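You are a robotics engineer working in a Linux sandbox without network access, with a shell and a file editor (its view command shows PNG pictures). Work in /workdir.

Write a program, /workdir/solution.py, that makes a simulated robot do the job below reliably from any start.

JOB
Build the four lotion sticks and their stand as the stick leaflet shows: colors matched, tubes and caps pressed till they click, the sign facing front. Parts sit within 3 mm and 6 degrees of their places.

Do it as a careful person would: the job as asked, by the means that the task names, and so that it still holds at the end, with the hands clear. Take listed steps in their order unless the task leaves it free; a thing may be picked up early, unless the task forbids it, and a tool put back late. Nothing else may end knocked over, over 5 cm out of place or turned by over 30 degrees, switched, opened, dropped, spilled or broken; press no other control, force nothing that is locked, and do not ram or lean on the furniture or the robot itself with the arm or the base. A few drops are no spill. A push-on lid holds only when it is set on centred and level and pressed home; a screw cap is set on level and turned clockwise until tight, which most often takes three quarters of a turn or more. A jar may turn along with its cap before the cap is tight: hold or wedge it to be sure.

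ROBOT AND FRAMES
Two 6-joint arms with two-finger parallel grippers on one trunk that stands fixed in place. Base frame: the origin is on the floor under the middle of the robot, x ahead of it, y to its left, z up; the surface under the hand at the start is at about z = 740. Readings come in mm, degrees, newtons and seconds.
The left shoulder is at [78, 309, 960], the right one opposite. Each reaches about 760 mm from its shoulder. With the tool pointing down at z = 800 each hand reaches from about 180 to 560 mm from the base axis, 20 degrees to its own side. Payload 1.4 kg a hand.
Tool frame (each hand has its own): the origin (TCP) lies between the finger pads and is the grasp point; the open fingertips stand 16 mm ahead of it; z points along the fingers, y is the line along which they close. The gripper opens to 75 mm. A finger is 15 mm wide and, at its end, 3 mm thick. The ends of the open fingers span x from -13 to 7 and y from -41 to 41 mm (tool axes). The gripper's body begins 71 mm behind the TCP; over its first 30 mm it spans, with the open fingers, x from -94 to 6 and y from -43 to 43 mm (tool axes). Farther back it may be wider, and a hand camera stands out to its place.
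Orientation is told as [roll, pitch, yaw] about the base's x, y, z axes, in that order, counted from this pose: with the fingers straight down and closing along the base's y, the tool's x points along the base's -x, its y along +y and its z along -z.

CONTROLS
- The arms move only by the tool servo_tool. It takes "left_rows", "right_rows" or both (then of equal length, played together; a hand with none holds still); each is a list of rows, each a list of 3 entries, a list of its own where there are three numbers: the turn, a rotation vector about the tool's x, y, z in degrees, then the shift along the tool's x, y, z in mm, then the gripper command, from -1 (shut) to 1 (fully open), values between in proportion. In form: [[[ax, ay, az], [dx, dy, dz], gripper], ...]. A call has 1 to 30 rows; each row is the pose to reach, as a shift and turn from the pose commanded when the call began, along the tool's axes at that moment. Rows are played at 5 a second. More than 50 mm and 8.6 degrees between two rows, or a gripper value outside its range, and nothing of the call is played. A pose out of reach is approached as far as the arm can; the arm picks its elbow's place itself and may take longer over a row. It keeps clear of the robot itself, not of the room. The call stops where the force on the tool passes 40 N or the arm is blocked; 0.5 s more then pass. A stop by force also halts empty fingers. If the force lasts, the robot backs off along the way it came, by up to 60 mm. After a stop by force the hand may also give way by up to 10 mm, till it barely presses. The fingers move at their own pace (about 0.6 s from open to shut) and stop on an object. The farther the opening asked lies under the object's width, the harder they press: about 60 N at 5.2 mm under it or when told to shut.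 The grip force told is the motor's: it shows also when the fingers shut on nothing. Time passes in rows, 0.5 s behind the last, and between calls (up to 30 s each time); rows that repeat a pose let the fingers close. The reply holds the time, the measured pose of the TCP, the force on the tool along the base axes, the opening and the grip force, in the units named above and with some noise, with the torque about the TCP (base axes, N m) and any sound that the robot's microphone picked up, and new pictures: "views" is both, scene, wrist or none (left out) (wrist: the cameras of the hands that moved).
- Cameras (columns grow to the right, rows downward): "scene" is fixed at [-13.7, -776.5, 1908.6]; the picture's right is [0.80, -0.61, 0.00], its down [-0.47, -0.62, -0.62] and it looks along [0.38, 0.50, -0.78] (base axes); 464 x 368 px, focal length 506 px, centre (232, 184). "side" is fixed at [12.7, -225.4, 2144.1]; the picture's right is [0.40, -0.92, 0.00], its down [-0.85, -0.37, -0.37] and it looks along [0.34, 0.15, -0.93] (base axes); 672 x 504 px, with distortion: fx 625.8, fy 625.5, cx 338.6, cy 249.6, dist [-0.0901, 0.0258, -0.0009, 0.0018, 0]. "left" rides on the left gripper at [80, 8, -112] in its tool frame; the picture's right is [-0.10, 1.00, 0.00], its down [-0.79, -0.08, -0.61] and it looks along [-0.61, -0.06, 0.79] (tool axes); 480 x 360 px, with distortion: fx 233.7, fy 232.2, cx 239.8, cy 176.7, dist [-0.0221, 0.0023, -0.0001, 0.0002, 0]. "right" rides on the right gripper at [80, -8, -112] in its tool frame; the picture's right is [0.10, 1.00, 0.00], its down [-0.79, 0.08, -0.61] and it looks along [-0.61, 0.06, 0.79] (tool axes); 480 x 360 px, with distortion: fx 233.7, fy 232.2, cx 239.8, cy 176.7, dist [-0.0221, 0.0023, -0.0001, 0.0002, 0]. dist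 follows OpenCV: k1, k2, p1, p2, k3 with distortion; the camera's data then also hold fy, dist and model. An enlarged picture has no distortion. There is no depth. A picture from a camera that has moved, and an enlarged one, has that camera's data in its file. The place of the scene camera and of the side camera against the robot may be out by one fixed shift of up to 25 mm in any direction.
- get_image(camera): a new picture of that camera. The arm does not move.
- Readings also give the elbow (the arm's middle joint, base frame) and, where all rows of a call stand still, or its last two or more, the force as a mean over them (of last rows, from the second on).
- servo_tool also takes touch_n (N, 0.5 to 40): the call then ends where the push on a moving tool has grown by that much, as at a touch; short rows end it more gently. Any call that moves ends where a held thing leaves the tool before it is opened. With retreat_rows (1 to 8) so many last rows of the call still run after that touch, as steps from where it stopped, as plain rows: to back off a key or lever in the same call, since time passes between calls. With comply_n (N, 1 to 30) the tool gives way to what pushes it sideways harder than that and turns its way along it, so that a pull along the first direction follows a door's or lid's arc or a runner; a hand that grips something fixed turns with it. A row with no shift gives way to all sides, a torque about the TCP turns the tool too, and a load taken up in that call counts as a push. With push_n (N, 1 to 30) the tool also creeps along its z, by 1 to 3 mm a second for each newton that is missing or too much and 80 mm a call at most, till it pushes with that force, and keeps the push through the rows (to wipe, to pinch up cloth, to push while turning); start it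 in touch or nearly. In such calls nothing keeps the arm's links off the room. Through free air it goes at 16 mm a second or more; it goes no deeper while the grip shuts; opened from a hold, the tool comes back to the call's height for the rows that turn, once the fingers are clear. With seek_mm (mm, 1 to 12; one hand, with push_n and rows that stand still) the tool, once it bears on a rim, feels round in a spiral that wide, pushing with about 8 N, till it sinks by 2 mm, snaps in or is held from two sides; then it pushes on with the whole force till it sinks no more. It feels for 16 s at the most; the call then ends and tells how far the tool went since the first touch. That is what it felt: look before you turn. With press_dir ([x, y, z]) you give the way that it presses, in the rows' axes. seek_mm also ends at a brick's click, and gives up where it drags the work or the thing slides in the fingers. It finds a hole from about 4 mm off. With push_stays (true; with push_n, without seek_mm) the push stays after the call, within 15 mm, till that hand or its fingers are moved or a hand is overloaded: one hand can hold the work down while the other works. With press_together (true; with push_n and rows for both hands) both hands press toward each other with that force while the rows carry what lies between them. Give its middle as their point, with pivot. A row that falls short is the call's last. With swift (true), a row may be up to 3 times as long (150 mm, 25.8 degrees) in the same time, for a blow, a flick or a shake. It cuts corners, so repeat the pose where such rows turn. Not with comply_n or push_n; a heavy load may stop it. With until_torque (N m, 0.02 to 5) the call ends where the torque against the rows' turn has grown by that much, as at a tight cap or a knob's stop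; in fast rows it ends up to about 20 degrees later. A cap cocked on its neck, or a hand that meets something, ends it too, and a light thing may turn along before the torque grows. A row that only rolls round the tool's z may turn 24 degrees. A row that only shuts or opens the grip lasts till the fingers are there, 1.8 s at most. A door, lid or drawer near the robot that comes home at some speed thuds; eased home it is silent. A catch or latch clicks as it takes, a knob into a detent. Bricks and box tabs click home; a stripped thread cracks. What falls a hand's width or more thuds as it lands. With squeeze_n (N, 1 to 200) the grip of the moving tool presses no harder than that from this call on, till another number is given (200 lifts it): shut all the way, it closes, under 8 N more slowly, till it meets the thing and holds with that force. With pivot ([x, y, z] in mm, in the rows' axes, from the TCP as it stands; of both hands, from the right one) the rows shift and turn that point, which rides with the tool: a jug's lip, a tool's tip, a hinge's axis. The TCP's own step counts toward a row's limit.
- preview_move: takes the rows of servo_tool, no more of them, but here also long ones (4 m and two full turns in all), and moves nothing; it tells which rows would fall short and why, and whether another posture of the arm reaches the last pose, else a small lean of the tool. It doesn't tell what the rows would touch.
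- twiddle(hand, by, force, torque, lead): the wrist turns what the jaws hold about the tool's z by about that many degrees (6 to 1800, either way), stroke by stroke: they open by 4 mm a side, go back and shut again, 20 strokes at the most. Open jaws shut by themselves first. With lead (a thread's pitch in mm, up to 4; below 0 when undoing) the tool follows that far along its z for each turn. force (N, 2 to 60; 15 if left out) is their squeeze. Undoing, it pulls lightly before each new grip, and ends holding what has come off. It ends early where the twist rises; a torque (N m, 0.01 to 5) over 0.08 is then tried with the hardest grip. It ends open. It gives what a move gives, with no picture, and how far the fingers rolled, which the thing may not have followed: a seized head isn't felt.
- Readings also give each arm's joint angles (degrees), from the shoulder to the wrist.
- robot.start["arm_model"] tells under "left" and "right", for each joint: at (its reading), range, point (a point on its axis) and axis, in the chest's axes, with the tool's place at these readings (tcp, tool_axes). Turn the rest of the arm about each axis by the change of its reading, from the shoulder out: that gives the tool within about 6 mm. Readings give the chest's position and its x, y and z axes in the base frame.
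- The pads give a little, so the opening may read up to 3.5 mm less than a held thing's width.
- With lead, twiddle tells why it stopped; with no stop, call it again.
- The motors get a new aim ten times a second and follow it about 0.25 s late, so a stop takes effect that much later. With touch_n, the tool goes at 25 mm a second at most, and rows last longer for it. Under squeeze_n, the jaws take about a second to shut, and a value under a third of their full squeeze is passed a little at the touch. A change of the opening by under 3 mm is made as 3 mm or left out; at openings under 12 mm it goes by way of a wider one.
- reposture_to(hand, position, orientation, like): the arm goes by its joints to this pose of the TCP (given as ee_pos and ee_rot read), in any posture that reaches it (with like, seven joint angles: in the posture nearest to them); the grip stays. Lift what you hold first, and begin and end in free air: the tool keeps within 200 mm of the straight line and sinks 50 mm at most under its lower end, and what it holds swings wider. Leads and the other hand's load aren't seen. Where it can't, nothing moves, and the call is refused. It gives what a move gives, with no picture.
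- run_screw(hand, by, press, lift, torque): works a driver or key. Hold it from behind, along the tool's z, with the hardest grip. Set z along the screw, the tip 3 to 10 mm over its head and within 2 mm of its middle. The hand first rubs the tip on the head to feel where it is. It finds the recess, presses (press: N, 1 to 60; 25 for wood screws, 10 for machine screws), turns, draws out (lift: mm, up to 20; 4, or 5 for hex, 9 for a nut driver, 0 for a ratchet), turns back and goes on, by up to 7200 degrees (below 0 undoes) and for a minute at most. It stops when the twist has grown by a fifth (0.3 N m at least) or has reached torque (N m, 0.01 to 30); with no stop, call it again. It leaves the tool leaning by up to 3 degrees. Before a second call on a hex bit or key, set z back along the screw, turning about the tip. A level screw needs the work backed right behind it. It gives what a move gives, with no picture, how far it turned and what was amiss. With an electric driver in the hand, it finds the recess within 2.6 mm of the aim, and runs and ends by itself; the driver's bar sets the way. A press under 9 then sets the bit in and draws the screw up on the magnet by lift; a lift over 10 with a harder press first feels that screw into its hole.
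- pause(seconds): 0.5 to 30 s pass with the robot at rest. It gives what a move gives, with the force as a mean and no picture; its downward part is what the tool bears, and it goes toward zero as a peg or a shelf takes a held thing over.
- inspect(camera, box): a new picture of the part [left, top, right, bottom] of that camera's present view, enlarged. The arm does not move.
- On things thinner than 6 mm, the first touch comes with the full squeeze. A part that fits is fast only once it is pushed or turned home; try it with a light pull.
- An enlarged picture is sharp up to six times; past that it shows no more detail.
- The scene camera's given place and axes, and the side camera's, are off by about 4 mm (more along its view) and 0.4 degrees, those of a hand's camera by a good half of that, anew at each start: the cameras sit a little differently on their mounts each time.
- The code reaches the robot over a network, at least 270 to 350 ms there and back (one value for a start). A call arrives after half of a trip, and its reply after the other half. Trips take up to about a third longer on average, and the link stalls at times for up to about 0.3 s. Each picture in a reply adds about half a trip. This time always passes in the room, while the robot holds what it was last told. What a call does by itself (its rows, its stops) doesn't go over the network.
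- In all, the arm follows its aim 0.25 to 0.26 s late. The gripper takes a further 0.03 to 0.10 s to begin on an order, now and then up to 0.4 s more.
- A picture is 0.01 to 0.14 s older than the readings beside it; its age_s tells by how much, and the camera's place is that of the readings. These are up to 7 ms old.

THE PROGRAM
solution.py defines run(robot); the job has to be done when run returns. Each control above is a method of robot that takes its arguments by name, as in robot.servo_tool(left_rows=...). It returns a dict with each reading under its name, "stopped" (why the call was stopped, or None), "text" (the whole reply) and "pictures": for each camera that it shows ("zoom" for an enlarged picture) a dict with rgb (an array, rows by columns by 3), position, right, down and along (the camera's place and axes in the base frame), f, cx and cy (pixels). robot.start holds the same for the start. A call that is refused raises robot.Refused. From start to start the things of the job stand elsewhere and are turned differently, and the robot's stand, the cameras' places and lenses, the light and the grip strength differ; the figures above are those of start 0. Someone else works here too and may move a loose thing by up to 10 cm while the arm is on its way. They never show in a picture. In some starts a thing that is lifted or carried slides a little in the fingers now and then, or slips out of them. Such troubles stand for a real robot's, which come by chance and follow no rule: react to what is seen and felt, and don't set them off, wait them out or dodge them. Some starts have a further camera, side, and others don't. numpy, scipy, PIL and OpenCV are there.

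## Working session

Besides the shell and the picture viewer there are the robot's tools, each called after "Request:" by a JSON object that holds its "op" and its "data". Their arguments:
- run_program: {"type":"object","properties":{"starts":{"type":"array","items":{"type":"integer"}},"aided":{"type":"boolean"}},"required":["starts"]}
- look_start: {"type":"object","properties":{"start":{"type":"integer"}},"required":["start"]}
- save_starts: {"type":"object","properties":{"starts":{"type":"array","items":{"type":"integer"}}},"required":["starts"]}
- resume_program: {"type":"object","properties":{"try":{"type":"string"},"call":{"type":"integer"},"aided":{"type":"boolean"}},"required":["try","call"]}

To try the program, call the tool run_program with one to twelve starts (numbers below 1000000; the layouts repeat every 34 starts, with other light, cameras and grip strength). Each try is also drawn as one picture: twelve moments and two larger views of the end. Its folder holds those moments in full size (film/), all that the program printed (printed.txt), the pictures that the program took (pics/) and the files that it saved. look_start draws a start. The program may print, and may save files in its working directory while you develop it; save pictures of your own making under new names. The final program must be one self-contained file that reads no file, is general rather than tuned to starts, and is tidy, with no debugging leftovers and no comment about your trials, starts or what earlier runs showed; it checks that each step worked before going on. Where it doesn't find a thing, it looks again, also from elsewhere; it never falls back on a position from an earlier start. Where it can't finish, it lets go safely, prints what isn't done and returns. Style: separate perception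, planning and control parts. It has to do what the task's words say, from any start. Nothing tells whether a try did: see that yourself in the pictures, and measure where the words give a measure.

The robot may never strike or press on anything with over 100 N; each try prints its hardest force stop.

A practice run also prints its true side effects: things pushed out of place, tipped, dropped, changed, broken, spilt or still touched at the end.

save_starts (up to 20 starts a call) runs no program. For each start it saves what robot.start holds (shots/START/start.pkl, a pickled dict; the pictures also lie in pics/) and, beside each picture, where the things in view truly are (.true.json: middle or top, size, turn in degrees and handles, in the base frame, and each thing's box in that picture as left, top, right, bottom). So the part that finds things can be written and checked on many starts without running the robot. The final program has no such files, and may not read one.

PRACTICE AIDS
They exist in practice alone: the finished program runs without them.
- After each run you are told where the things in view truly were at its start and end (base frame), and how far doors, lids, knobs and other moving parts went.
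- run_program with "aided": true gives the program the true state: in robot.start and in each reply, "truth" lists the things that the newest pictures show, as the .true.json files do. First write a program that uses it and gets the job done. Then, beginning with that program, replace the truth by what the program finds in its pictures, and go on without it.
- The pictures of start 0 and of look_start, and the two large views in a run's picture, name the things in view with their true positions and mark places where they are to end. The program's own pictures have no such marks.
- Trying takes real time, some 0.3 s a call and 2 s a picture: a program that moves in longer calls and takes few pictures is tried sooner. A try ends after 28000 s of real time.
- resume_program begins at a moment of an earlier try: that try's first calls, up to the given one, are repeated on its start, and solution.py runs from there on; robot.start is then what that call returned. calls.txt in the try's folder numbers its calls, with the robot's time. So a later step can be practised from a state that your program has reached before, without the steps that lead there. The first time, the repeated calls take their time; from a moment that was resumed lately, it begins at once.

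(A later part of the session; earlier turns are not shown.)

```bash
cd /workdir && cat src/30_vision.py src/32_search.py src/35_world.py
```

```text
# ======================================================================================
# Perception 2: fitting shapes to pictures
# ======================================================================================


def tone(rgb):
    """Colours as (red against green, blue against green, brightness), all logarithmic."""
    level = np.log(np.maximum(np.asarray(rgb, np.float32), 0) + 10)
    red, green, blue = level[..., 0], level[..., 1], level[..., 2]
    return np.stack([red - green, blue - green, (red + green + blue) / 3], -1)


TONES = tone([material[:2] for material in MATERIALS.values()])
GLOSS = np.array([material[2] for material in MATERIALS.values()], np.float32)
NEUTRAL = np.float32([-0.06, -0.02])
GLARE = tone((255, 255, 255))[2]
WARM, BOUNCE = np.float32([0.4, -0.92]), 0.25


def likeness(tones, material, bounce=0.0):
    """How well colours suit a material, 0 to 1; the brightness counts for little.

    `bounce` is how far light thrown back by wood may tint the shaded sides.
    """
    known = np.minimum(material, HOLE - 1)
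    lit, shaded, light = TONES[known, 0], TONES[known, 1], tones[..., 2]
    blend = np.clip((light - lit[..., 2]) / (shaded - lit)[..., 2], 0, 1)[..., None]
    glare = np.clip((light - GLARE) / 0.2 + 1, 0, 1)
    expected = ((lit + blend * (shaded - lit))[..., :2] - NEUTRAL) * (1 - glare[..., None])
    vivid = np.linalg.norm(expected, axis=-1)
    hue = (expected + 1e-4) / np.linalg.norm(expected + 1e-4, axis=-1, keepdims=True)
    off = tones[..., :2] - NEUTRAL - expected
    off = off - np.clip(off @ WARM, 0, bounce * np.minimum(1, 2 * blend[..., 0]))[..., None] * WARM
    noise = 0.035 + 0.1 * glare + 0.05 * np.clip(4.0 - light, 0, 1)
    paler = (off * hue).sum(-1) / (noise + GLOSS[known] * vivid)
    other = (off[..., 0] * hue[..., 1] - off[..., 1] * hue[..., 0]) / (noise + 0.12 * vivid)
    odd = np.maximum(0, np.maximum(shaded[..., 2] - 0.5 - light, light - lit[..., 2] - 0.4)) / 0.25
    return np.where(np.asarray(material) >= HOLE, 1, np.exp(-0.5 * (paler ** 2 + other ** 2 + odd ** 2)))


class View:
    """A picture with its lens and the camera's pose as the robot tells it."""

    def __init__(self, picture, gain=(1.0, 1.0, 1.0)):
        balanced = np.minimum(picture["rgb"] * np.float32(gain) / min(gain), 255, dtype=np.float32)
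        self.rgb = cv2.GaussianBlur(balanced, (0, 0), 0.6)
        self.size = np.array(self.rgb.shape[1::-1])
        self.focal = np.array([picture["f"], picture.get("fy", picture["f"])], float)
        self.centre = np.array([picture["cx"], picture["cy"]], float) - 0.5
        self.dist = np.array(picture.get("dist", np.zeros(5)), float)
        self.pose = shift(picture["position"])
        axes = np.stack([picture["right"], picture["down"], picture["along"]], 1)
        self.pose[:3, :3] = Rotation.from_matrix(axes).as_matrix()
        self.maps = {}

    def pixels(self, points):
        """Where points given in the camera's axes show."""
        depth = np.maximum(points[..., 2], 1.0)
        x, y = np.clip(points[..., 0] / depth, -1.6, 1.6), np.clip(points[..., 1] / depth, -1.6, 1.6)
        k1, k2, p1, p2, k3 = self.dist
        r2 = x * x + y * y
        radial = 1 + r2 * (k1 + r2 * (k2 + r2 * k3))
        bent = np.stack([x * radial + 2 * p1 * x * y + p2 * (r2 + 2 * x * x),
                         y * radial + 2 * p2 * x * y + p1 * (r2 + 2 * y * y)], -1)
        return bent * self.focal + self.centre

    def rays(self, pixels):
        flat = ((np.asarray(pixels, float) - self.centre) / self.focal).reshape(-1, 1, 2)
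        straight = cv2.undistortPoints(flat, np.eye(3), self.dist)[:, 0]
        return np.hstack([straight, np.ones((len(straight), 1))])

    def shows(self, pixels, margin=3):
        return ((pixels >= margin) & (pixels <= self.size - 1 - margin)).all(-1)

    def sample(self, pixels):
        return cv2.remap(self.rgb, pixels.astype(np.float32), None, cv2.INTER_LINEAR,
                         borderMode=cv2.BORDER_REPLICATE)

    def map(self, material):
        if material not in self.maps:
            self.maps[material] = likeness(tone(self.rgb), material).astype(np.float32)
        return self.maps[material]


def visible_contour(view, shape, pose, up, others):
    """A shape's edges in a view, and what share of all they are; poses and `up` are in the camera's axes."""
    contour = shape.contour(inverse(pose)[:3, 3], pose[:3, :3].T @ up)
    points = apply(pose, contour.points)
    keep = view.shows(view.pixels(points)) & (points[:, 2] > 20)
    for other, where in others:
        back = inverse(where)
        keep[keep] = ~other.hides(apply(back, points[keep]), back[:3, 3], 1.0)
    return pick(contour, keep), keep.sum() / max(1, len(keep))


def trace(view, contour, pose):
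    """The pixels of a contour, its normals in the picture, and each point's share of its length."""
    pixels, ahead, beside = (view.pixels(apply(pose, contour.points + 0.1 * step))
                             for step in (0, contour.along, contour.across))
    normals = unit((ahead - pixels)[:, ::-1] * (1, -1))
    normals *= np.sign(((beside - pixels) * normals).sum(1))[:, None]
    return pixels, normals, np.minimum(1.0, np.linalg.norm(ahead - pixels, axis=1) * 5)


def edge_candidates(view, contour, pixels, normals, reach, count=4):
    """For each contour point, the offsets of the edges near it and how well they suit it."""
    side = 8
    steps = np.arange(-2 * int(reach) - side, 2 * int(reach) + side + 1) * 0.5
    lines = pixels[:, None] + steps[None, :, None] * normals[:, None]
    beside = (normals[:, ::-1] * (1, -1))[:, None]
    profile = (view.sample(lines - beside) + view.sample(lines) + view.sample(lines + beside)) / 3

    def moved(values, by):
        return values[:, side + by:values.shape[1] - side + by]

    before, peak, after = (np.linalg.norm(moved(profile, k + 2) - moved(profile, k - 2), axis=2) for k in (-1, 0, 1))
    contrast = peak / (moved(profile, 0).mean(2) + 30)
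    weight = (peak >= before) & (peak > after) & view.shows(moved(lines, 0), 2)
    weight = weight * contrast ** 2 / (contrast ** 2 + 0.08 ** 2)
    tones, second = tone(profile), contour.outer[:, None]
    inner, outer = likeness(tones, contour.inner[:, None], BOUNCE), likeness(tones, second, BOUNCE)
    darker = moved(tones[..., 2], -4) - moved(tones[..., 2], 4)
    weight *= np.maximum(moved(inner, -4), moved(inner, -8)) * np.maximum(moved(outer, 4), moved(outer, 8))
    weight *= np.where(second == ANYTHING, 1 - 0.7 * moved(inner, 6) * np.exp(-(darker / 0.4) ** 2), 1)
    fade = contour.fade[:, None] + (second == HOLE) - (contour.inner[:, None] == HOLE) * 1.0
    weight *= np.where(fade == 0, 1, np.clip(darker * fade / 0.1, 0, 1))
    offsets = steps[side:-side] + 0.25 * (before - after) / np.minimum(before - 2 * peak + after, -1e-6)
    best = np.argsort(-weight, axis=1)[:, :count]
    return np.take_along_axis(offsets, best, 1), np.take_along_axis(weight, best, 1)


# `support` tells for each shape what share of its visible contour lies on fitting edges,
# and `seen` what share of its contour is visible.
Fit = namedtuple("Fit", "values covariance support seen")
Layer = namedtuple("Layer", "view shape pose up")


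def fit_shapes(layers_of, spread, hidden_by=(), reach=8, start=None):
    """Finds the values for which the layers, layers_of(values), lie on the pictures' edges.

    `spread` is the values' covariance about zero before looking. The shapes of one view hide each
    other; `hidden_by` lists further (shape, pose in the camera's axes) that only hide.
    """
    spread = np.asarray(spread, float)
    prior = np.linalg.inv(np.diag(spread ** 2) if spread.ndim == 1 else spread)
    values = np.zeros(len(prior)) if start is None else np.array(start, float)
    for radius in (reach, max(4, reach / 2), 3, 2):
        layers = layers_of(values)
        moved = [layers_of(values + 0.01 * step) for step in np.eye(len(values))]
        rows, seen = [], np.zeros(len(layers))
        for k, layer in enumerate(layers):
            others = [(o.shape, o.pose) for o in layers if o is not layer and o.view is layer.view]
            contour, seen[k] = visible_contour(*layer, others + list(hidden_by))
            if len(contour.points):
                pixels, normals, share = trace(layer.view, contour, layer.pose)
                slopes = [0 * share if np.array_equal(m[k].pose, layer.pose) else
                          ((layer.view.pixels(apply(m[k].pose, contour.points)) - pixels) * normals).sum(1) / 0.01
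                          for m in moved]
                rows.append((np.stack(slopes, 1), *edge_candidates(layer.view, contour, pixels, normals, radius),
                             share, np.full(len(share), k)))
        if not rows:
            return Fit(values, np.linalg.inv(prior), seen, seen)
        slopes, offsets, suits, share, owner = map(np.concatenate, zip(*rows))
        step = np.zeros(len(values))
        for width in np.geomspace(radius / 2, max(0.6, radius / 5), 6):
            pull = suits * np.exp(-0.5 * ((offsets - (slopes @ step)[:, None]) / width) ** 2)
            target = (pull * offsets).sum(1) / (pull.sum(1) + 1e-9)
            trust = pull.sum(1) / (pull.sum(1) + 0.15)
            weight = trust * share / (2.0 + width ** 2)
            information = slopes.T @ (slopes * weight[:, None]) + prior
            step = np.linalg.solve(information, slopes.T @ (weight * target) - prior @ values)
        values = values + step
    close = suits * np.exp(-0.5 * (offsets - (slopes @ step)[:, None]) ** 2)
    support = np.bincount(owner, share * np.minimum(1, close.max(1) / 0.3), len(layers))
    support = support / (np.bincount(owner, share, len(layers)) + 6)
    return Fit(values, np.linalg.inv(information), support, seen)



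def edge_map(view, inner, outer, direction, slack):
    """Where an edge from one material to another, in one of 16 directions, lies within `slack` pixels."""
    key = (inner, outer, direction, slack)
    if key not in view.maps:
        if "slopes" not in view.maps:
            scale = 4 * (view.rgb.mean(2, keepdims=True) + 30)
            across, down = (cv2.Sobel(view.rgb, -1, *order) / scale for order in ((1, 0), (0, 1)))
            view.maps["slopes"] = [(a * b).sum(2) for a, b in ((across, across), (across, down), (down, down))]
        xx, xy, yy = view.maps["slopes"]
        c, s = np.float32([np.cos(direction * np.pi / 8), np.sin(direction * np.pi / 8)])
        squared = np.maximum(0, c * c * xx + 2 * c * s * xy + s * s * yy - 4 * (s * s * xx - 2 * c * s * xy + c * c * yy))
        edges = squared / (squared + 0.08 ** 2)
        for material, by in ((inner, 2.5), (outer, -2.5)):
            if material < HOLE:
                edges *= np.minimum(1, 2 * np.roll(view.map(material), (round(by * s), round(by * c)), (0, 1)))
        view.maps[key] = cv2.blur(cv2.dilate(edges, np.ones((slack + 1,) * 2, np.uint8)), (slack + 1,) * 2)
    return view.maps[key]


def slide(view, shape, pose, up, hidden_by, span):
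    """The shift in the picture, up to `span` pixels, that best lays a shape on edges, and its score."""
    contour, seen = visible_contour(view, shape, pose, up, hidden_by)
    if len(contour.points) < 12:
        return np.zeros(2), 0.0
    contour = pick(contour, slice(None, None, 1 + len(contour.points) // 150))
    pixels, normals, share = trace(view, contour, pose)
    slack = int(np.clip(2 * round(np.ptp(pixels, axis=0).max() / 80), 2, 8))
    count = int(np.clip(span / slack, 1, 12))
    shifts = np.array(list(itertools.product(np.linspace(-span, span, 2 * count + 1), repeat=2)))
    places = np.clip(np.round(pixels[:, None] + shifts), 0, view.size - 1).astype(int)
    directions = np.round(np.arctan2(normals[:, 1], normals[:, 0]) * 8 / np.pi).astype(int) % 16
    scores = sum(weight * edge_map(view, *kind, slack)[place[:, 1], place[:, 0]]
                 for weight, place, *kind in zip(share, places, contour.inner, contour.outer, directions))
    return shifts[scores.argmax()], scores.max() / (share.sum() + 3) * min(1.0, 0.3 + seen)


def search(view, camera, shape, material, rests, allowed, hidden_by, taken):
    """Guesses (score, pose), best first, for a shape that rests in one of the poses `rests`.

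    Each patch of its main material is tried with each way of resting; `allowed` tells which places
    count, and `taken` lists the points of other things of that material.
    """
    back, eye, up = inverse(camera), camera[:3, 3], camera[2, :3]

    def placed(rest, pixel):
        middle, ray = apply(rest, shape.middle), camera[:3, :3] @ view.rays(pixel)[0]
        return shift(eye + ray * (middle[2] - eye[2]) / min(ray[2], -0.05) - middle) @ rest

    ground = [1.2 * view.map(MATERIAL[name]) for name in ("tray", "mat") if MATERIAL[name] != material]
    mask = np.uint8(view.map(material) > np.maximum(0.25, np.max(ground, axis=0)))
    for points in (apply(back, points) for points in taken):
        if points[:, 2].min() > 20:
            outline = cv2.convexHull(np.int32(np.round(view.pixels(points))))
            cv2.polylines(cv2.fillConvexPoly(mask, outline, 0), [outline], True, 0, 5)
    mask = cv2.morphologyEx(mask, cv2.MORPH_OPEN, np.ones((2, 2), np.uint8))
    _, _, stats, centres = cv2.connectedComponentsWithStats(mask)
    patches = []
    for (_, _, width, height, area), centre in zip(stats[1:], centres[1:]):
        middle = apply(placed(rests[0], centre), shape.middle)
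        size = shape.radius * view.focal[0] / max(apply(back, middle)[2], 30)
        if area > max(8, 0.008 * size ** 2) and allowed(middle, shape.radius):
            patches.append((area, centre, size, max(width, height)))
    guesses = []
    for _, centre, size, extent in sorted(patches, key=lambda patch: -patch[0])[:8]:
        for rest in rests:
            offset, score = slide(view, shape, back @ placed(rest, centre), up, hidden_by, max(0.6 * size, 0.4 * extent))
            guesses.append((score, rest, centre + offset, size))
    results = []
    for _, rest, pixel, size in sorted(guesses, key=lambda guess: -guess[0])[:12]:
        offset, score = slide(view, shape, back @ placed(rest, pixel), up, hidden_by, max(3, 0.12 * size))
        pose = placed(rest, pixel + offset)
        if allowed(apply(pose, shape.middle), 0):
            results.append((score, pose))
    return sorted(results, key=lambda result: -result[0])


# ======================================================================================
# Perception 3: where the things are, and where the hands truly are
# ======================================================================================

# Spreads of a pose (x, y, z and the turns about them) for a thing that has just been ...
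SPOTTED = (25, 25, 0.2, 0.2, 0.2, 8)
SHIFTED = (4, 4, 0.1, 0.1, 0.1, 2)
SLID_ALONG = (7, 7, 0.6, 0.2, 0.2, 5)
TOUCHED = (0.6, 0.6, 0.05, 0.05, 0.05, 0.3)
SEATED = (0.7, 0.7, 1.5, 1.2, 1.2, 2)
ROCKED = (0.3, 0.3, 0.1, 0.5, 0.5, 0)
NUDGED = (1.5, 1.5, 3, 3, 3, 2)
GRIPPED = (2, 0.15, 2, 0.4, 3, 0.4)
CARRIED = (1, 0.03, 1, 0.1, 1.5, 0.1)
SLID = (4, 0.1, 6, 0.3, 10, 0.3)


class Belief:
    """The covariance of one Kalman filter over the errors of both arms and the places of all things."""

    def __init__(self):
        self.covariance = np.zeros((0, 0))

    def allot(self, spread):
        block = slice(len(self.covariance), len(self.covariance) + len(spread))
        self.covariance = block_diag(self.covariance, np.diag(np.square(spread)))
        return block

    def forget(self, block, keep=0.0):
        self.covariance[block] *= keep
        self.covariance[:, block] *= keep

    def loosen(self, block, root):
        self.covariance[block, block] += root @ root.T

    def widen(self, block, slopes):
        """Slopes by a block of the state as slopes by the whole state."""
        whole = np.zeros((len(slopes), len(self.covariance)))
        whole[:, block] = slopes
        return whole

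    def learn(self, slopes, before, values, after):
        """The step of the state once slopes @ state, of covariance `before`, is found to be `values`."""
        gain = np.linalg.solve(before, slopes @ self.covariance).T
        self.covariance += gain @ (after - before) @ gain.T
        self.covariance = (self.covariance + self.covariance.T) / 2
        return gain @ values


class Thing:
    """`place` is a thing's pose on its carrier, which is an arm, the stand, or None for the table."""

    def __init__(self, name, kind, shape, material, belief, colour=None):
        self.name, self.kind, self.shape, self.colour = name, kind, shape, colour
        self.material, self.belief = MATERIAL[material], belief
        self.block = belief.allot(SPOTTED)
        self.carrier = self.place = self.last_seen = None
        self.built = False

    @property
    def known(self):
        return self.place is not None and (not isinstance(self.carrier, Thing) or self.carrier.known)

    @property
    def pose(self):
        return self.carrier.pose @ self.place if self.carrier else self.place

    @property
    def middle(self):
        return apply(self.pose, self.shape.middle)

    @property
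    def skin(self):
        return apply(self.pose, self.shape.skin)

    def put(self, pose, spread, carrier=None):
        self.carrier, self.place = carrier, inverse(carrier.pose) @ pose if carrier else pose
        self.belief.forget(self.block)
        self.loosen(spread)

    def lose(self):
        self.last_seen = self.middle if self.known else self.last_seen
        self.carrier = self.place = None
        self.built = False

    def loosen(self, spread):
        """Allows for a further move; a held thing turns about the pads, any other about its foot."""
        arm = self.place[:3, 3] - PAD if isinstance(self.carrier, Arm) else np.zeros(3)
        self.belief.loosen(self.block, lever(arm) * spread)

    def slopes(self):
        """How the thing shifts and turns with the filter's state."""
        if not self.carrier:
            return self.belief.widen(self.block, np.eye(6))
        frame = self.carrier.pose
        return (self.belief.widen(self.block, block_diag(frame[:3, :3], frame[:3, :3]))
                + lever(self.pose[:3, 3] - frame[:3, 3]) @ self.carrier.slopes())


class Arm:
    """An arm's readings, their errors, and from both the tool's true `pose`.

    The errors are those of the joints, of the arm's foot, a drift that changes as the arm moves,
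    and the camera's seat.
    """

    BENT, FOOT, DRIFT, SEAT = slice(0, 6), slice(6, 9), slice(9, 15), slice(15, 21)
    SPREAD = np.repeat([1.5, 2.5, 12, 1.0, 0.25, 1.8, 0.2], 3)
    BACKLASH = np.repeat([0.3, 0.06], 3)

    def __init__(self, name, start, picture, belief):
        self.name, self.belief = name, belief
        self.side = 1 if name == "left" else -1
        chest = shift(start["chest position"])
        chest[:3, :3] = Rotation.from_matrix(np.array(start["chest axes"]).T).as_matrix()
        self.chain = Chain(start["arm_model"][name], chest)
        self.errors = np.zeros(len(self.SPREAD))
        self.block = belief.allot(self.SPREAD)
        self.angles = self.held = None
        self.gain = np.ones(3)
        self.read(start)
        self.lens = View(picture)
        self.mount = inverse(self.reading) @ self.lens.pose

    def read(self, reply):
        self.reading = shift(reply[f"{self.name}_ee_pos"]) @ DOWN
        angles = Rotation.from_euler("xyz", reply[f"{self.name}_ee_rot"], degrees=True)
        self.reading[:3, :3] = angles.as_matrix() @ self.reading[:3, :3]
        self.opening = reply[f"{self.name}_gripper_width"]
        told = np.array(reply[f"{self.name}_joint angles"], float)[JOINTS]
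        exact = self.chain.refine(self.reading, told)
        before, self.angles = self.angles, told if exact is None else exact
        if before is not None:
            keep = np.exp(-length(self.angles - before) / 60)
            self.errors[self.DRIFT] *= keep
            drift = slice(self.block.start + self.DRIFT.start, self.block.start + self.DRIFT.stop)
            self.belief.forget(drift, keep)
            self.belief.loosen(drift, np.diag(self.SPREAD[self.DRIFT] * np.sqrt(1 - keep ** 2) + self.BACKLASH))
        self.pose = self.pose_at(self.angles)

    def correct(self, step):
        self.errors += step
        self.pose = self.pose_at(self.angles)

    def pose_at(self, angles):
        bent = self.chain.forward(angles + self.errors[self.BENT])[0]
        return nudge(shift(self.errors[self.FOOT]) @ bent, self.errors[self.DRIFT])

    def angles_for(self, pose, near=None):
        goal = shift(-self.errors[self.FOOT]) @ nudge(pose, -self.errors[self.DRIFT])
        if near is None:
            return self.chain.solve(goal, self.errors[self.BENT])
        return self.chain.refine(goal, near, self.errors[self.BENT])

    @property
    def camera(self):
        return self.pose @ nudge(self.mount, self.errors[self.SEAT])

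    def slopes(self):
        """How the tool shifts and turns with the filter's state."""
        joints = self.chain.jacobian(self.angles + self.errors[self.BENT], self.pose[:3, 3] - self.errors[self.FOOT])
        return self.belief.widen(self.block, np.hstack([joints, np.eye(6)[:, :3], np.eye(6), np.zeros((6, 6))]))

    def camera_slopes(self):
        seat = np.hstack([np.zeros((6, self.SEAT.start)), block_diag(self.pose[:3, :3], self.pose[:3, :3])])
        return lever(self.camera[:3, 3] - self.pose[:3, 3]) @ self.slopes() + self.belief.widen(self.block, seat)

    @property
    def hand(self):
        return hand_shape(round(self.opening)), self.pose


class World:
    def __init__(self, start, pictures):
        self.belief = Belief()
        self.arms = [Arm(name, start, pictures[name], self.belief) for name in ("left", "right")]
        self.things = []
        self.stand = self.add("stand", "stand", stand_shape(), "wood")
        self.trays = [self.add(f"{arm.name} tray", "tray", tray_shape(), "tray") for arm in self.arms]
        self.parts = {kind: [self.add(f"{colour} {kind}", kind, make(colour), shade + colour, colour)
                             for colour in COLOURS]
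                      for kind, make, shade in (("dial", dial_shape, ""), ("tube", tube_shape, ""),
                                                ("refill", refill_shape, "pale "), ("cap", cap_shape, ""))}
        self.parts["post"] = [self.add(f"{order} post", "post", post_shape(), "wood") for order in ("first", "second")]
        self.parts["sign"] = [self.add("sign", "sign", sign_shape(), "wood")]

    def add(self, name, kind, shape, material, colour=None):
        self.things.append(Thing(name, kind, shape, material, self.belief, colour))
        return self.things[-1]

    def known(self):
        return [thing for thing in self.things if thing.known]

    def other(self, arm):
        return self.arms[arm is self.arms[0]]

    def floor(self, point):
        """The height of the tray or table under a point."""
        for tray in self.trays:
            if not tray.known or tray.shape.gap(apply(inverse(tray.pose), [(*point[:2], TABLE_Z + 2)]))[0] < 0:
                return TRAY_Z
        return TABLE_Z

    def in_the_way(self, camera, but=()):
        """Everything that can hide things from a camera, in that camera's axes."""
        bodies = [arm.hand for arm in self.arms]
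        bodies += [(thing.shape, thing.pose) for thing in self.known() if thing not in but and thing.kind != "tray"]
        return [(shape, inverse(camera) @ pose) for shape, pose in bodies]

    def neighbours(self, arm, view, target, most=7):
        """The stand and the parts nearest to a thing, as far as a picture shows them."""
        back = inverse(arm.camera)
        things = [thing for thing in self.known() if thing is not target and thing.kind != "tray"
                  and not (thing.built and thing.kind == "refill") and 30 < apply(back, thing.middle)[2] < 500
                  and view.shows(view.pixels(apply(back, thing.skin))).mean() > (0.05 if thing is self.stand else 0.3)]
        return sorted(things, key=lambda thing: (thing is not self.stand, length(thing.middle - target.middle)))[:most]

    def match(self, arm, view, things):
        """Fits the things and the camera to a picture, led by the first thing; learns nothing yet."""
        camera, poses = arm.camera, [thing.pose for thing in things]
        slopes = np.vstack([arm.camera_slopes()] + [thing.slopes() for thing in things])
        noise = [model_noise(thing.shape, thing.middle - camera[:3, 3]) for thing in things]
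        before = slopes @ self.belief.covariance @ slopes.T + block_diag(CAMERA_NOISE, *noise)

        def layers_of(values):
            back = inverse(nudge(camera, values[:6]))
            return [Layer(view, thing.shape, back @ nudge(pose, step), back[:3, 2])
                    for thing, pose, step in zip(things, poses, values[6:].reshape(-1, 6))]

        return Match(things, slopes, before, align_shapes(layers_of, before, self.in_the_way(camera, things)))

    def accept(self, match):
        step = self.belief.learn(match.slopes, match.before, match.fit.values, match.fit.covariance)
        for arm in self.arms:
            arm.correct(step[arm.block])
        for thing in self.known():
            thing.place = nudge(thing.place, step[thing.block])

    def measure(self, arm, view, target):
        """Refines a thing, its neighbours and the arm's errors from a picture.

        Returns the things that were seen, or none if that thing isn't at or near its place.
        """
        covariance = self.belief.covariance.copy()
        for _ in range(2):
            match = self.match(arm, view, [target] + self.neighbours(arm, view, target))
            if match.fit.seen[0] < HIDDEN:
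                break
            good = [target] + [thing for thing, support in zip(match.things[1:], match.fit.support[1:]) if support > FITS]
            if len(good) < len(match.things):
                match = self.match(arm, view, good)
            if match.fit.support[0] > FITS:
                self.accept(match)
                return good
            target.loosen(SLID if target.carrier in self.arms else NUDGED if target.carrier else SHIFTED)
        self.belief.covariance = covariance
        return []


Match = namedtuple("Match", "things slopes before fit")
FITS, HIDDEN = 0.5, 0.05
CAMERA_NOISE = np.diag(np.repeat([0.1, 0.04], 3) ** 2)


def model_noise(shape, sight):
    """The covariance of what a fit gets wrong because the model isn't quite the thing."""
    return block_diag(0.1 ** 2 * np.eye(3) + 0.003 ** 2 * np.outer(sight, sight),
                      np.degrees(0.15 / shape.radius) ** 2 * np.eye(3))


def align_shapes(layers_of, covariance, hidden_by):
    """Like fit_shapes, but first slides the picture of the first shape as far as it may be off."""
    def pixel(values):
        layer = layers_of(values)[0]
        return layer.view.pixels(apply(layer.pose, layer.shape.middle))

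    start = np.zeros(len(covariance))
    centre = pixel(start)
    slopes = np.zeros((2, len(start)))
    slopes[:, :12] = np.stack([(pixel(0.01 * step) - centre) / 0.01 for step in np.eye(len(start))[:12]], 1)
    spread = slopes @ covariance @ slopes.T + np.eye(2)
    span = min(3 * np.sqrt(np.linalg.eigvalsh(spread)[-1]), 90)
    while span > 5:
        first, *others = layers_of(start)
        offset, _ = slide(*first, hidden_by + [(other.shape, other.pose) for other in others], span)
        start = start + covariance @ slopes.T @ np.linalg.solve(spread, offset)
        span /= 6
    return fit_shapes(layers_of, covariance, hidden_by, 10, start)
```

```bash
cd /workdir && cat src/40_planning.py src/42_handling.py
```

```text
# ======================================================================================
# Planning 1: ways through free air
# ======================================================================================


class Failed(Exception):
    """A step didn't work."""


def gap_between(first, second):
    """About the distance between two bodies, each a (shape, pose)."""
    relative = inverse(first[1]) @ second[1]
    apart = length(apply(relative, second[0].middle) - first[0].middle) - first[0].radius - second[0].radius
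    if apart > 30:
        return apart
    gaps = [30.0]
    for shape, points in ((first[0], apply(relative, second[0].skin)),
                          (second[0], apply(inverse(relative), first[0].skin))):
        near = points[np.linalg.norm(points - shape.middle, axis=1) < shape.radius + 30]
        gaps += [shape.gap(near).min()] if len(near) else []
    return min(gaps)


# The table, the robot's base, and the leaflets at the back.
ROOM = (Shape().block((-200, -900, 0), (900, 900, TABLE_Z)),
        Shape().block((-200, -460, 700), (130, 460, 830)),
        Shape().solid([(x, y, z) for x, z in ((700, TABLE_Z), (790, 1100), (900, TABLE_Z)) for y in (-900, 900)]))


def clearance(world, arm, tool, opening, ignore=(), loaded=False):
    """The least gap that a hand, if `loaded` with what it holds, would leave to anything."""
    own = [(hand_shape(round(opening)), tool), (CAMERA_ARM, tool)]
    points = apply(tool, np.vstack([shape.skin for shape, _ in own]))
    own += [(arm.held.shape, tool @ arm.held.place)] if loaded and arm.held else []
    others = [(thing.shape, thing.pose) for thing in world.known() if thing not in ignore and thing is not arm.held]
    if world.other(arm) not in ignore:
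        others += [world.other(arm).hand, (CAMERA_ARM, world.other(arm).pose)]
    return min([gap_between(a, b) for a in own for b in others] + [shape.gap(points).min() for shape in ROOM])


def elbow_room(world, arm, angles):
    """About the gap that an arm would leave to the other arm, and its hand to its own shoulder."""
    other, own = world.other(arm), arm.chain.bones(angles)
    return min(cdist(np.vstack(own), np.vstack(other.chain.bones(other.angles))).min() - 120,
               cdist(own[0], own[2]).min() - 72)


def straight(arm, goal, angles):
    """Joint angles along a straight line of the tool, or None where it leaves the arm's reach."""
    start = arm.pose_at(angles)
    step = difference(goal, start)
    count = int(max(length(step[:3]) / 20, length(step[3:]) / 6)) + 1
    path = []
    for k in range(1, count + 1):
        angles = arm.angles_for(nudge(start, step * k / count), angles)
        if angles is None:
            return None
        path.append(angles)
    return path


def swing(start, end):
    return list(np.linspace(start, end, int(abs(end - start).max() / 4) + 2)[1:])


def raised(arm, angles, height):
    """Joint angles that lift the tool to a height, drawing it in where the arm can't reach otherwise."""
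    tool = arm.pose_at(angles)
    if tool[2, 3] >= height:
        return []
    inward = unit((arm.chain.foot - tool[:3, 3]) * (1, 1, 0))
    for back in (0, 20, 40, 70, 110):
        path = straight(arm, shift(Z * (height - tool[2, 3]) + back * inward) @ tool, angles)
        if path and arm.chain.slack(path[-1]) > 1:
            return path
    return None


def route(world, arm, goal, opening):
    """Joint angles that take the hand to a pose through free air: up, across as low as may be, and down."""
    end = arm.angles_for(goal)
    if end is None:
        raise Failed(f"the {arm.name} hand can't reach {np.round(goal[:3, 3])}")
    ends = [(tool[:3, 3], clearance(world, arm, tool, opening, loaded=True)) for tool in (arm.pose, goal)]
    room = min([20] + [elbow_room(world, arm, angles) - 2 for angles in (arm.angles, end)])

    def free(angles):
        tool = arm.pose_at(angles)
        wanted = min([18] + [gap - 2 + 0.15 * length((tool[:3, 3] - place)[:2]) for place, gap in ends])
        return (lean(tool) > 80 and elbow_room(world, arm, angles) > room
                and clearance(world, arm, tool, opening, loaded=True) > wanted)

    ramps = []
    for height in (0, 850, 880, 920, 960, 1000, 1040, 1080):
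        up, down = raised(arm, arm.angles, height), raised(arm, end, height)
        if up is not None and down is not None and (up or down or not height) and all(map(free, up + down)):
            ramps.append(([arm.angles] + up, down[::-1] + [end]))
    detours = np.random.default_rng(0).normal(size=(100, 6)) * np.linspace(0, 1, 100)[:, None] * (20, 30, 35, 25, 15, 15)
    for detour, (up, down) in itertools.product(detours, ramps):
        middle = np.clip((up[-1] + down[0]) / 2 + detour, *(arm.chain.limits + (1, -1)).T)
        across = swing(up[-1], middle) + swing(middle, down[0])
        if all(map(free, across[2::4] + across)):
            return up[1:] + across + down[1:]
    raise Failed(f"no free way for the {arm.name} hand to {np.round(goal[:3, 3])}")


def reaches(arm, *poses, slack=4.0):
    angles = None
    for pose in poses:
        angles = arm.angles_for(pose, angles)
        if angles is None or arm.chain.slack(angles) < slack:
            return False
    return True


def awkwardness(arm, tools):
    """How far tool poses are from the one that presses best: tilted 15 degrees away from the arm's foot."""
    outward = unit((tools[..., :3, 3] - arm.chain.foot) * (1, 1, 0))
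    easy = outward * np.sin(np.radians(15)) - Z * np.cos(np.radians(15))
    tilt = np.arccos(np.clip((tools[..., :3, 2] * easy).sum(-1), -1, 1))
    roll = np.arccos(np.clip((tools[..., :3, 1] * cross(Z, outward)).sum(-1), -1, 1))
    return np.degrees(tilt + 0.15 * roll) + 0.05 * np.linalg.norm(tools[..., :3, 3] - arm.chain.foot, axis=-1)


def vantages(world, arm, points, but=(), across=None):
    """Poses, best first, from which a hand's camera sees points past its own fingers.

    The things `but` may hide the points; a line of sight at right angles to `across` is preferred.
    """
    middle, sight = points.mean(0), unit(np.array([-0.27, 0.0, 1.0]))
    heading = bearing(middle - arm.chain.foot)
    tools = np.array([tool_pose(middle, heading + by, tilt) @ shift(-sight * distance - arm.mount[:3, 3])
                      for by in range(-75, 76, 15) for tilt in (10, 25, 38, 50) for distance in (250, 300, 350)])
    eyes = (tools @ arm.mount)[:, :3, 3]
    costs = 0.3 * awkwardness(arm, tools) + 0.15 * np.linalg.norm(eyes - middle, axis=1)
    if across is not None:
        costs += 40 * (unit((middle - eyes)[:, :2]) @ unit(across[:2])) ** 2
    bodies = [(thing.shape, thing.pose) for thing in world.known() if thing not in but and thing.kind != "tray"]
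    bodies += [world.other(arm).hand, (CAMERA_ARM, world.other(arm).pose)]
    points, backs = points[::1 + len(points) // 40], [(shape, inverse(pose)) for shape, pose in bodies]
    for k, eye in enumerate(eyes):
        hidden = [shape.hides(apply(back, points), apply(back, eye), 1.0)
                  for shape, back in backs + [(hand_shape(round(WIDEST)), inverse(tools[k]))]]
        hidden += [~arm.lens.shows(arm.lens.pixels(apply(inverse(tools[k] @ arm.mount), points)), 20)]
        costs[k] += 100 * np.any(hidden, axis=0).mean()
    return (tool for tool in tools[np.argsort(costs)]
            if reaches(arm, tool) and elbow_room(world, arm, arm.angles_for(tool)) > 25
            and clearance(world, arm, tool, WIDEST) > 22)


# ======================================================================================
# Planning 2: how to take a part, and where it goes
# ======================================================================================

WIDEST = 75.0
BACK_OFF = 45.0

# Where the pads take a part, how wide it is there and how hard they squeeze; how far above its seat it
# must come in, meets the seat's mouth and is let go; and whether it clicks home.
Handling = namedtuple("Handling", "height width squeeze clear mouth short snaps")
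HANDLING = {
    "dial": Handling(37, 5.4, 20, WELL_DEPTH, WELL_DEPTH, 0, False),
    "tube": Handling(30, 30.4, 40, 39, 7, 0, True),
    "refill": Handling(49, 23, 15, 45, 45, 8, False),
    "cap": Handling(20, 32, 40, 23, 10, 0, True),
    "post": Handling(122, 16, 40, SOCKET_DEPTH, SOCKET_DEPTH, 0, False),
    "sign": Handling(50, 4, 40, 50, 50, 0, False),
}
SEAT_HEIGHTS = {"dial": 0.0, "tube": 18.0, "refill": 25.0, "cap": 60.0}
SLOT_FLOOR = 100.0

Transfer = namedtuple("Transfer", "arm pick hold seat")


def stick_seat(part):
    """Where a part of a stick belongs, in the stand's axes."""
    return shift(*WELLS[part.colour], STAND_TOP - WELL_DEPTH + SEAT_HEIGHTS[part.kind])


def post_seat(socket):
    """The post's slot faces the other socket."""
    return standing(*socket, STAND_TOP - SOCKET_DEPTH, 0 if socket[0] < 0 else 180)


SIGN_SEAT = shift(0, SOCKETS[0][1], STAND_TOP - SOCKET_DEPTH + SLOT_FLOOR)


def turned(seat, step, cost=0.0):
    """A seat in all its turns about the vertical as (cost, pose); `cost` is per degree."""
    return [(cost * abs(yaw), seat @ turn(Z * yaw)) for yaw in range(step - 180, 181, step)]


def seats_for(world, part):
    """(cost, pose in the stand's axes) of the seats that will do for a part.

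    A tube's label should face the front; a post that no hand can turn far enough may go in crosswise first.
    """
    if part.kind == "sign":
        return [(0, SIGN_SEAT)]
    if part.kind == "post":
        return turned(post_seat(SOCKETS[world.parts["post"].index(part)]), 90, 1.0)
    return turned(stick_seat(part), 15, 5.0 * (part.kind == "tube"))


def bases_of(world, part):
    """The parts that a part goes onto or into."""
    kind = {"tube": "dial", "refill": "tube", "cap": "tube", "sign": "post"}.get(part.kind)
    return [base for base in world.parts.get(kind, []) if base.colour == part.colour]


def true_seat(world, part, seat):
    """A seat in the base frame, moved sideways to where the mouth of the part below it is seen."""
    bases = bases_of(world, part)
    mouths = sorted((apply(base.place, Z * (seat[2, 3] + HANDLING[part.kind].mouth - base.place[2, 3]))
                     for base in bases), key=lambda mouth: mouth[0])
    if bases:
        yaw = bearing(mouths[1] - mouths[0]) if part.kind == "sign" else yaw_of(seat)
        seat = standing(*np.mean(mouths, axis=0)[:2], seat[2, 3], yaw)
    return world.stand.pose @ seat


def offset(part, pose):
    """How far a part's foot is beside, and how far above, where a pose would have it."""
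    ends = np.outer((-1, 1), X) * {"sign": 95, "post": 8}.get(part.kind, 0)
    misses = apply(part.pose, ends) - apply(pose, ends)
    return np.linalg.norm(misses[:, :2], axis=1).max(), misses[:, 2].max()


def sits_right(world, part):
    """Whether a part is in its place on the stand."""
    seat = world.stand.pose @ min(seats_for(world, part), key=lambda option: option[0])[1]
    beside, above = offset(part, seat)
    return beside < 3 and -8 < above < 3 and lean(part.pose) < 5


def holds(part):
    """The ways to hold a part, as poses of the tool in its axes."""
    step = {"post": 90, "sign": 180}.get(part.kind, 15)
    ways = ((0, 20), (35, 17), (60, 20)) if part.kind == "sign" else [(0, tilt) for tilt in (8, 15, 22, 30, 38, 45)]
    return np.array([turn(Z * heading) @ tool_pose((ahead, 0, HANDLING[part.kind].height), 0, tilt) @ shift(-PAD)
                     for heading in range(0, 360, step) for ahead, tilt in ways])


def picks(part, hold):
    """(cost, pose) of a part as the fingers may take it: the thin sign squares up once it is lifted."""
    if part.kind != "sign":
        return [(0, np.eye(4))]
    return [(1.5 * abs(over) + 3 * abs(yaw), nudge(np.eye(4), np.r_[0, 0, 0, over, 0, yaw], apply(hold, PAD)))
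            for over in range(-33, 34, 3) for yaw in range(-15, 16, 5)]


def can_take(world, arm, part, tool):
    return (reaches(arm, tool, tool @ shift(0, 0, -BACK_OFF), shift(Z * 25) @ tool)
            and all(clearance(world, arm, tool @ shift(0, 0, -back), HANDLING[part.kind].width + 22,
                              [part, *world.arms]) > 2 for back in (0, 20)))


def can_set(world, arm, part, tool):
    handling = HANDLING[part.kind]
    return (reaches(arm, tool, tool @ shift(0, 0, -BACK_OFF), shift(Z * (handling.clear + 18)) @ tool)
            and clearance(world, arm, shift(Z * handling.short) @ tool, handling.width + 10, [part, *world.arms]) > 0)


def plan_transfer(world, part, seats):
    """The easiest way to bring a part to one of the seats, given as (cost, pose in the stand's axes)."""
    options, ends = [], np.array([world.stand.pose @ seat for _, seat in seats])
    for arm in world.arms:
        if arm.held is part:
            starts = [(0, None, inverse(part.place))]
        elif part.carrier in world.arms:
            continue
        else:
            starts = [(cost + awkwardness(arm, part.pose @ pick @ hold), pick, hold)
                      for hold in holds(part) for cost, pick in picks(part, hold)]
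        for first, pick, hold in starts:
            options += [(first + cost + last, Transfer(arm, pick, hold, seat))
                        for (cost, seat), last in zip(seats, awkwardness(arm, ends @ hold))]
    verdicts = {}

    def passes(test, arm, tool):
        key = (test, arm, tuple(np.round(tool, 2).ravel()))
        if key not in verdicts:
            verdicts[key] = test(world, arm, part, tool)
        return verdicts[key]

    for _, plan in sorted(options, key=lambda option: option[0]):
        if ((plan.pick is None or passes(can_take, plan.arm, part.pose @ plan.pick @ plan.hold))
                and passes(can_set, plan.arm, world.stand.pose @ plan.seat @ plan.hold)):
            return plan
    raise Failed(f"no hand can bring the {part.name} to its place")


# ======================================================================================
# Planning 3: sliding the stand to where both hands reach it
# ======================================================================================

WORK_PLACE = standing(295, -15, TABLE_Z, -90)
PINCH_OPENING = 52.0


def at_work_place(stand):
    miss = difference(WORK_PLACE, stand.pose)
    return length(miss[:2]) < 18 and abs(miss[5]) < 7


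def stand_path(world):
    """Poses along which the stand slides to the work place, as far from other things as it can."""
    stand, step = world.stand, np.array([15.0, 15.0, 10.0])
    corner = np.array([*WORK_PLACE[:2, 3], yaw_of(WORK_PLACE)]) - step * (5, 20, 0)
    size = np.array([32, 38, 36])
    cells = np.indices(size).reshape(3, -1).T
    others = [thing.skin[:, :2] for thing in world.known() if stand not in (thing, thing.carrier)]
    others = cKDTree(np.vstack(others + [[(x, y) for x in (140, 710) for y in range(-600, 600, 5)]]))
    rim = np.unique(stand.shape.skin[:, :2].round(-1), axis=0)
    plane = np.stack(np.meshgrid(np.arange(0, 900, 4), np.arange(-600, 500, 4), indexing="ij"), -1)
    room = others.query(plane)[0]
    gaps = np.zeros(size)
    for k in range(size[2]):
        points = (corner + step * cells[k::size[2]])[:, None, :2] + rim @ turn(Z * (corner[2] + k * step[2]))[:2, :2].T
        index = np.round((points - plane[0, 0]) / 4).astype(int)
        gaps[:, :, k] = room[index[..., 0], index[..., 1]].min(1).reshape(size[:2])
    price = 1 + (25 / (gaps.ravel() + 2)) ** 4
    links = []
    for move in itertools.product((-1, 0, 1), repeat=3):
        to = cells + move
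        inside = np.flatnonzero(((to >= 0) & (to < size))[:, :2].all(1))
        to = np.ravel_multi_index(to[inside].T, size, mode="wrap")
        links.append((length(move) * (price[inside] + price[to]), inside, to))
    weights, rows, columns = map(np.concatenate, zip(*links))

    def cell(pose):
        index = np.round((np.array([*pose[:2, 3], yaw_of(pose)]) - corner) / step).astype(int)
        return np.ravel_multi_index(index, size, mode=("clip", "clip", "wrap"))

    onward = dijkstra(coo_matrix((weights, (rows, columns))), indices=cell(WORK_PLACE), return_predecessors=True)[1]
    nodes = [cell(stand.pose)]
    while onward[nodes[-1]] >= 0:
        nodes.append(onward[nodes[-1]])
    path = np.vstack([[*stand.pose[:2, 3], yaw_of(stand.pose)], corner + step * cells[nodes[1:] or nodes]])
    path[:, 2] = np.unwrap(path[:, 2], period=360)
    path[1:-1] = (path[:-2] + path[1:-1] + path[2:]) / 3
    return [standing(x, y, stand.pose[2, 3], yaw) for x, y, yaw in path]


def stand_pinches():
    """Poses of the tool, in the stand's axes, that pinch the wood beside the wells with the fingertips."""
    wells = np.array(list(WELLS.values()))
    sites = [(spot, (90, -90)) for spot in (wells[1:] + wells[:-1]) / 2]
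    sites += [((x, -41.4), (0, 180)) for x, _ in wells]
    return [tool_pose((*spot, STAND_TOP - WELL_DEPTH + 1.5 + 0.07 * tilt), heading, tilt) @ shift(0, 0, -16)
            for spot, headings in sites for heading in headings for tilt in (0, 12, 24)]


def plan_drag(world):
    """The hand and pinch that take the stand farthest on its way, and the stand's poses that far."""
    stand, path, options = world.stand, stand_path(world), []
    for arm, pinch in itertools.product(world.arms, stand_pinches()):
        if reaches(arm, path[0] @ pinch, path[0] @ pinch @ shift(0, 0, -BACK_OFF)):
            angles, count = None, 0
            for pose in path:
                angles = arm.angles_for(pose @ pinch, angles)
                if angles is None or arm.chain.slack(angles) < 4:
                    break
                count += 1
            strain = awkwardness(arm, np.array(path[:count]) @ pinch).mean() + 0.1 * length(pinch[:2, 3])
            options.append((strain / 10 - count - 5 * (count == len(path)), count, arm, pinch))
    riders = [thing for thing in world.known() if stand in (thing, thing.carrier)] + world.arms
    for _, count, arm, pinch in sorted(options, key=lambda option: option[0]):
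        if (count > 1 and clearance(world, arm, path[0] @ pinch, PINCH_OPENING, [stand, *world.arms]) > 3
                and all(clearance(world, arm, pose @ pinch, PINCH_OPENING, riders) > 8 for pose in path[:count:2])):
            return arm, pinch, path[1:count]
    raise Failed("no hand can move the stand")
```

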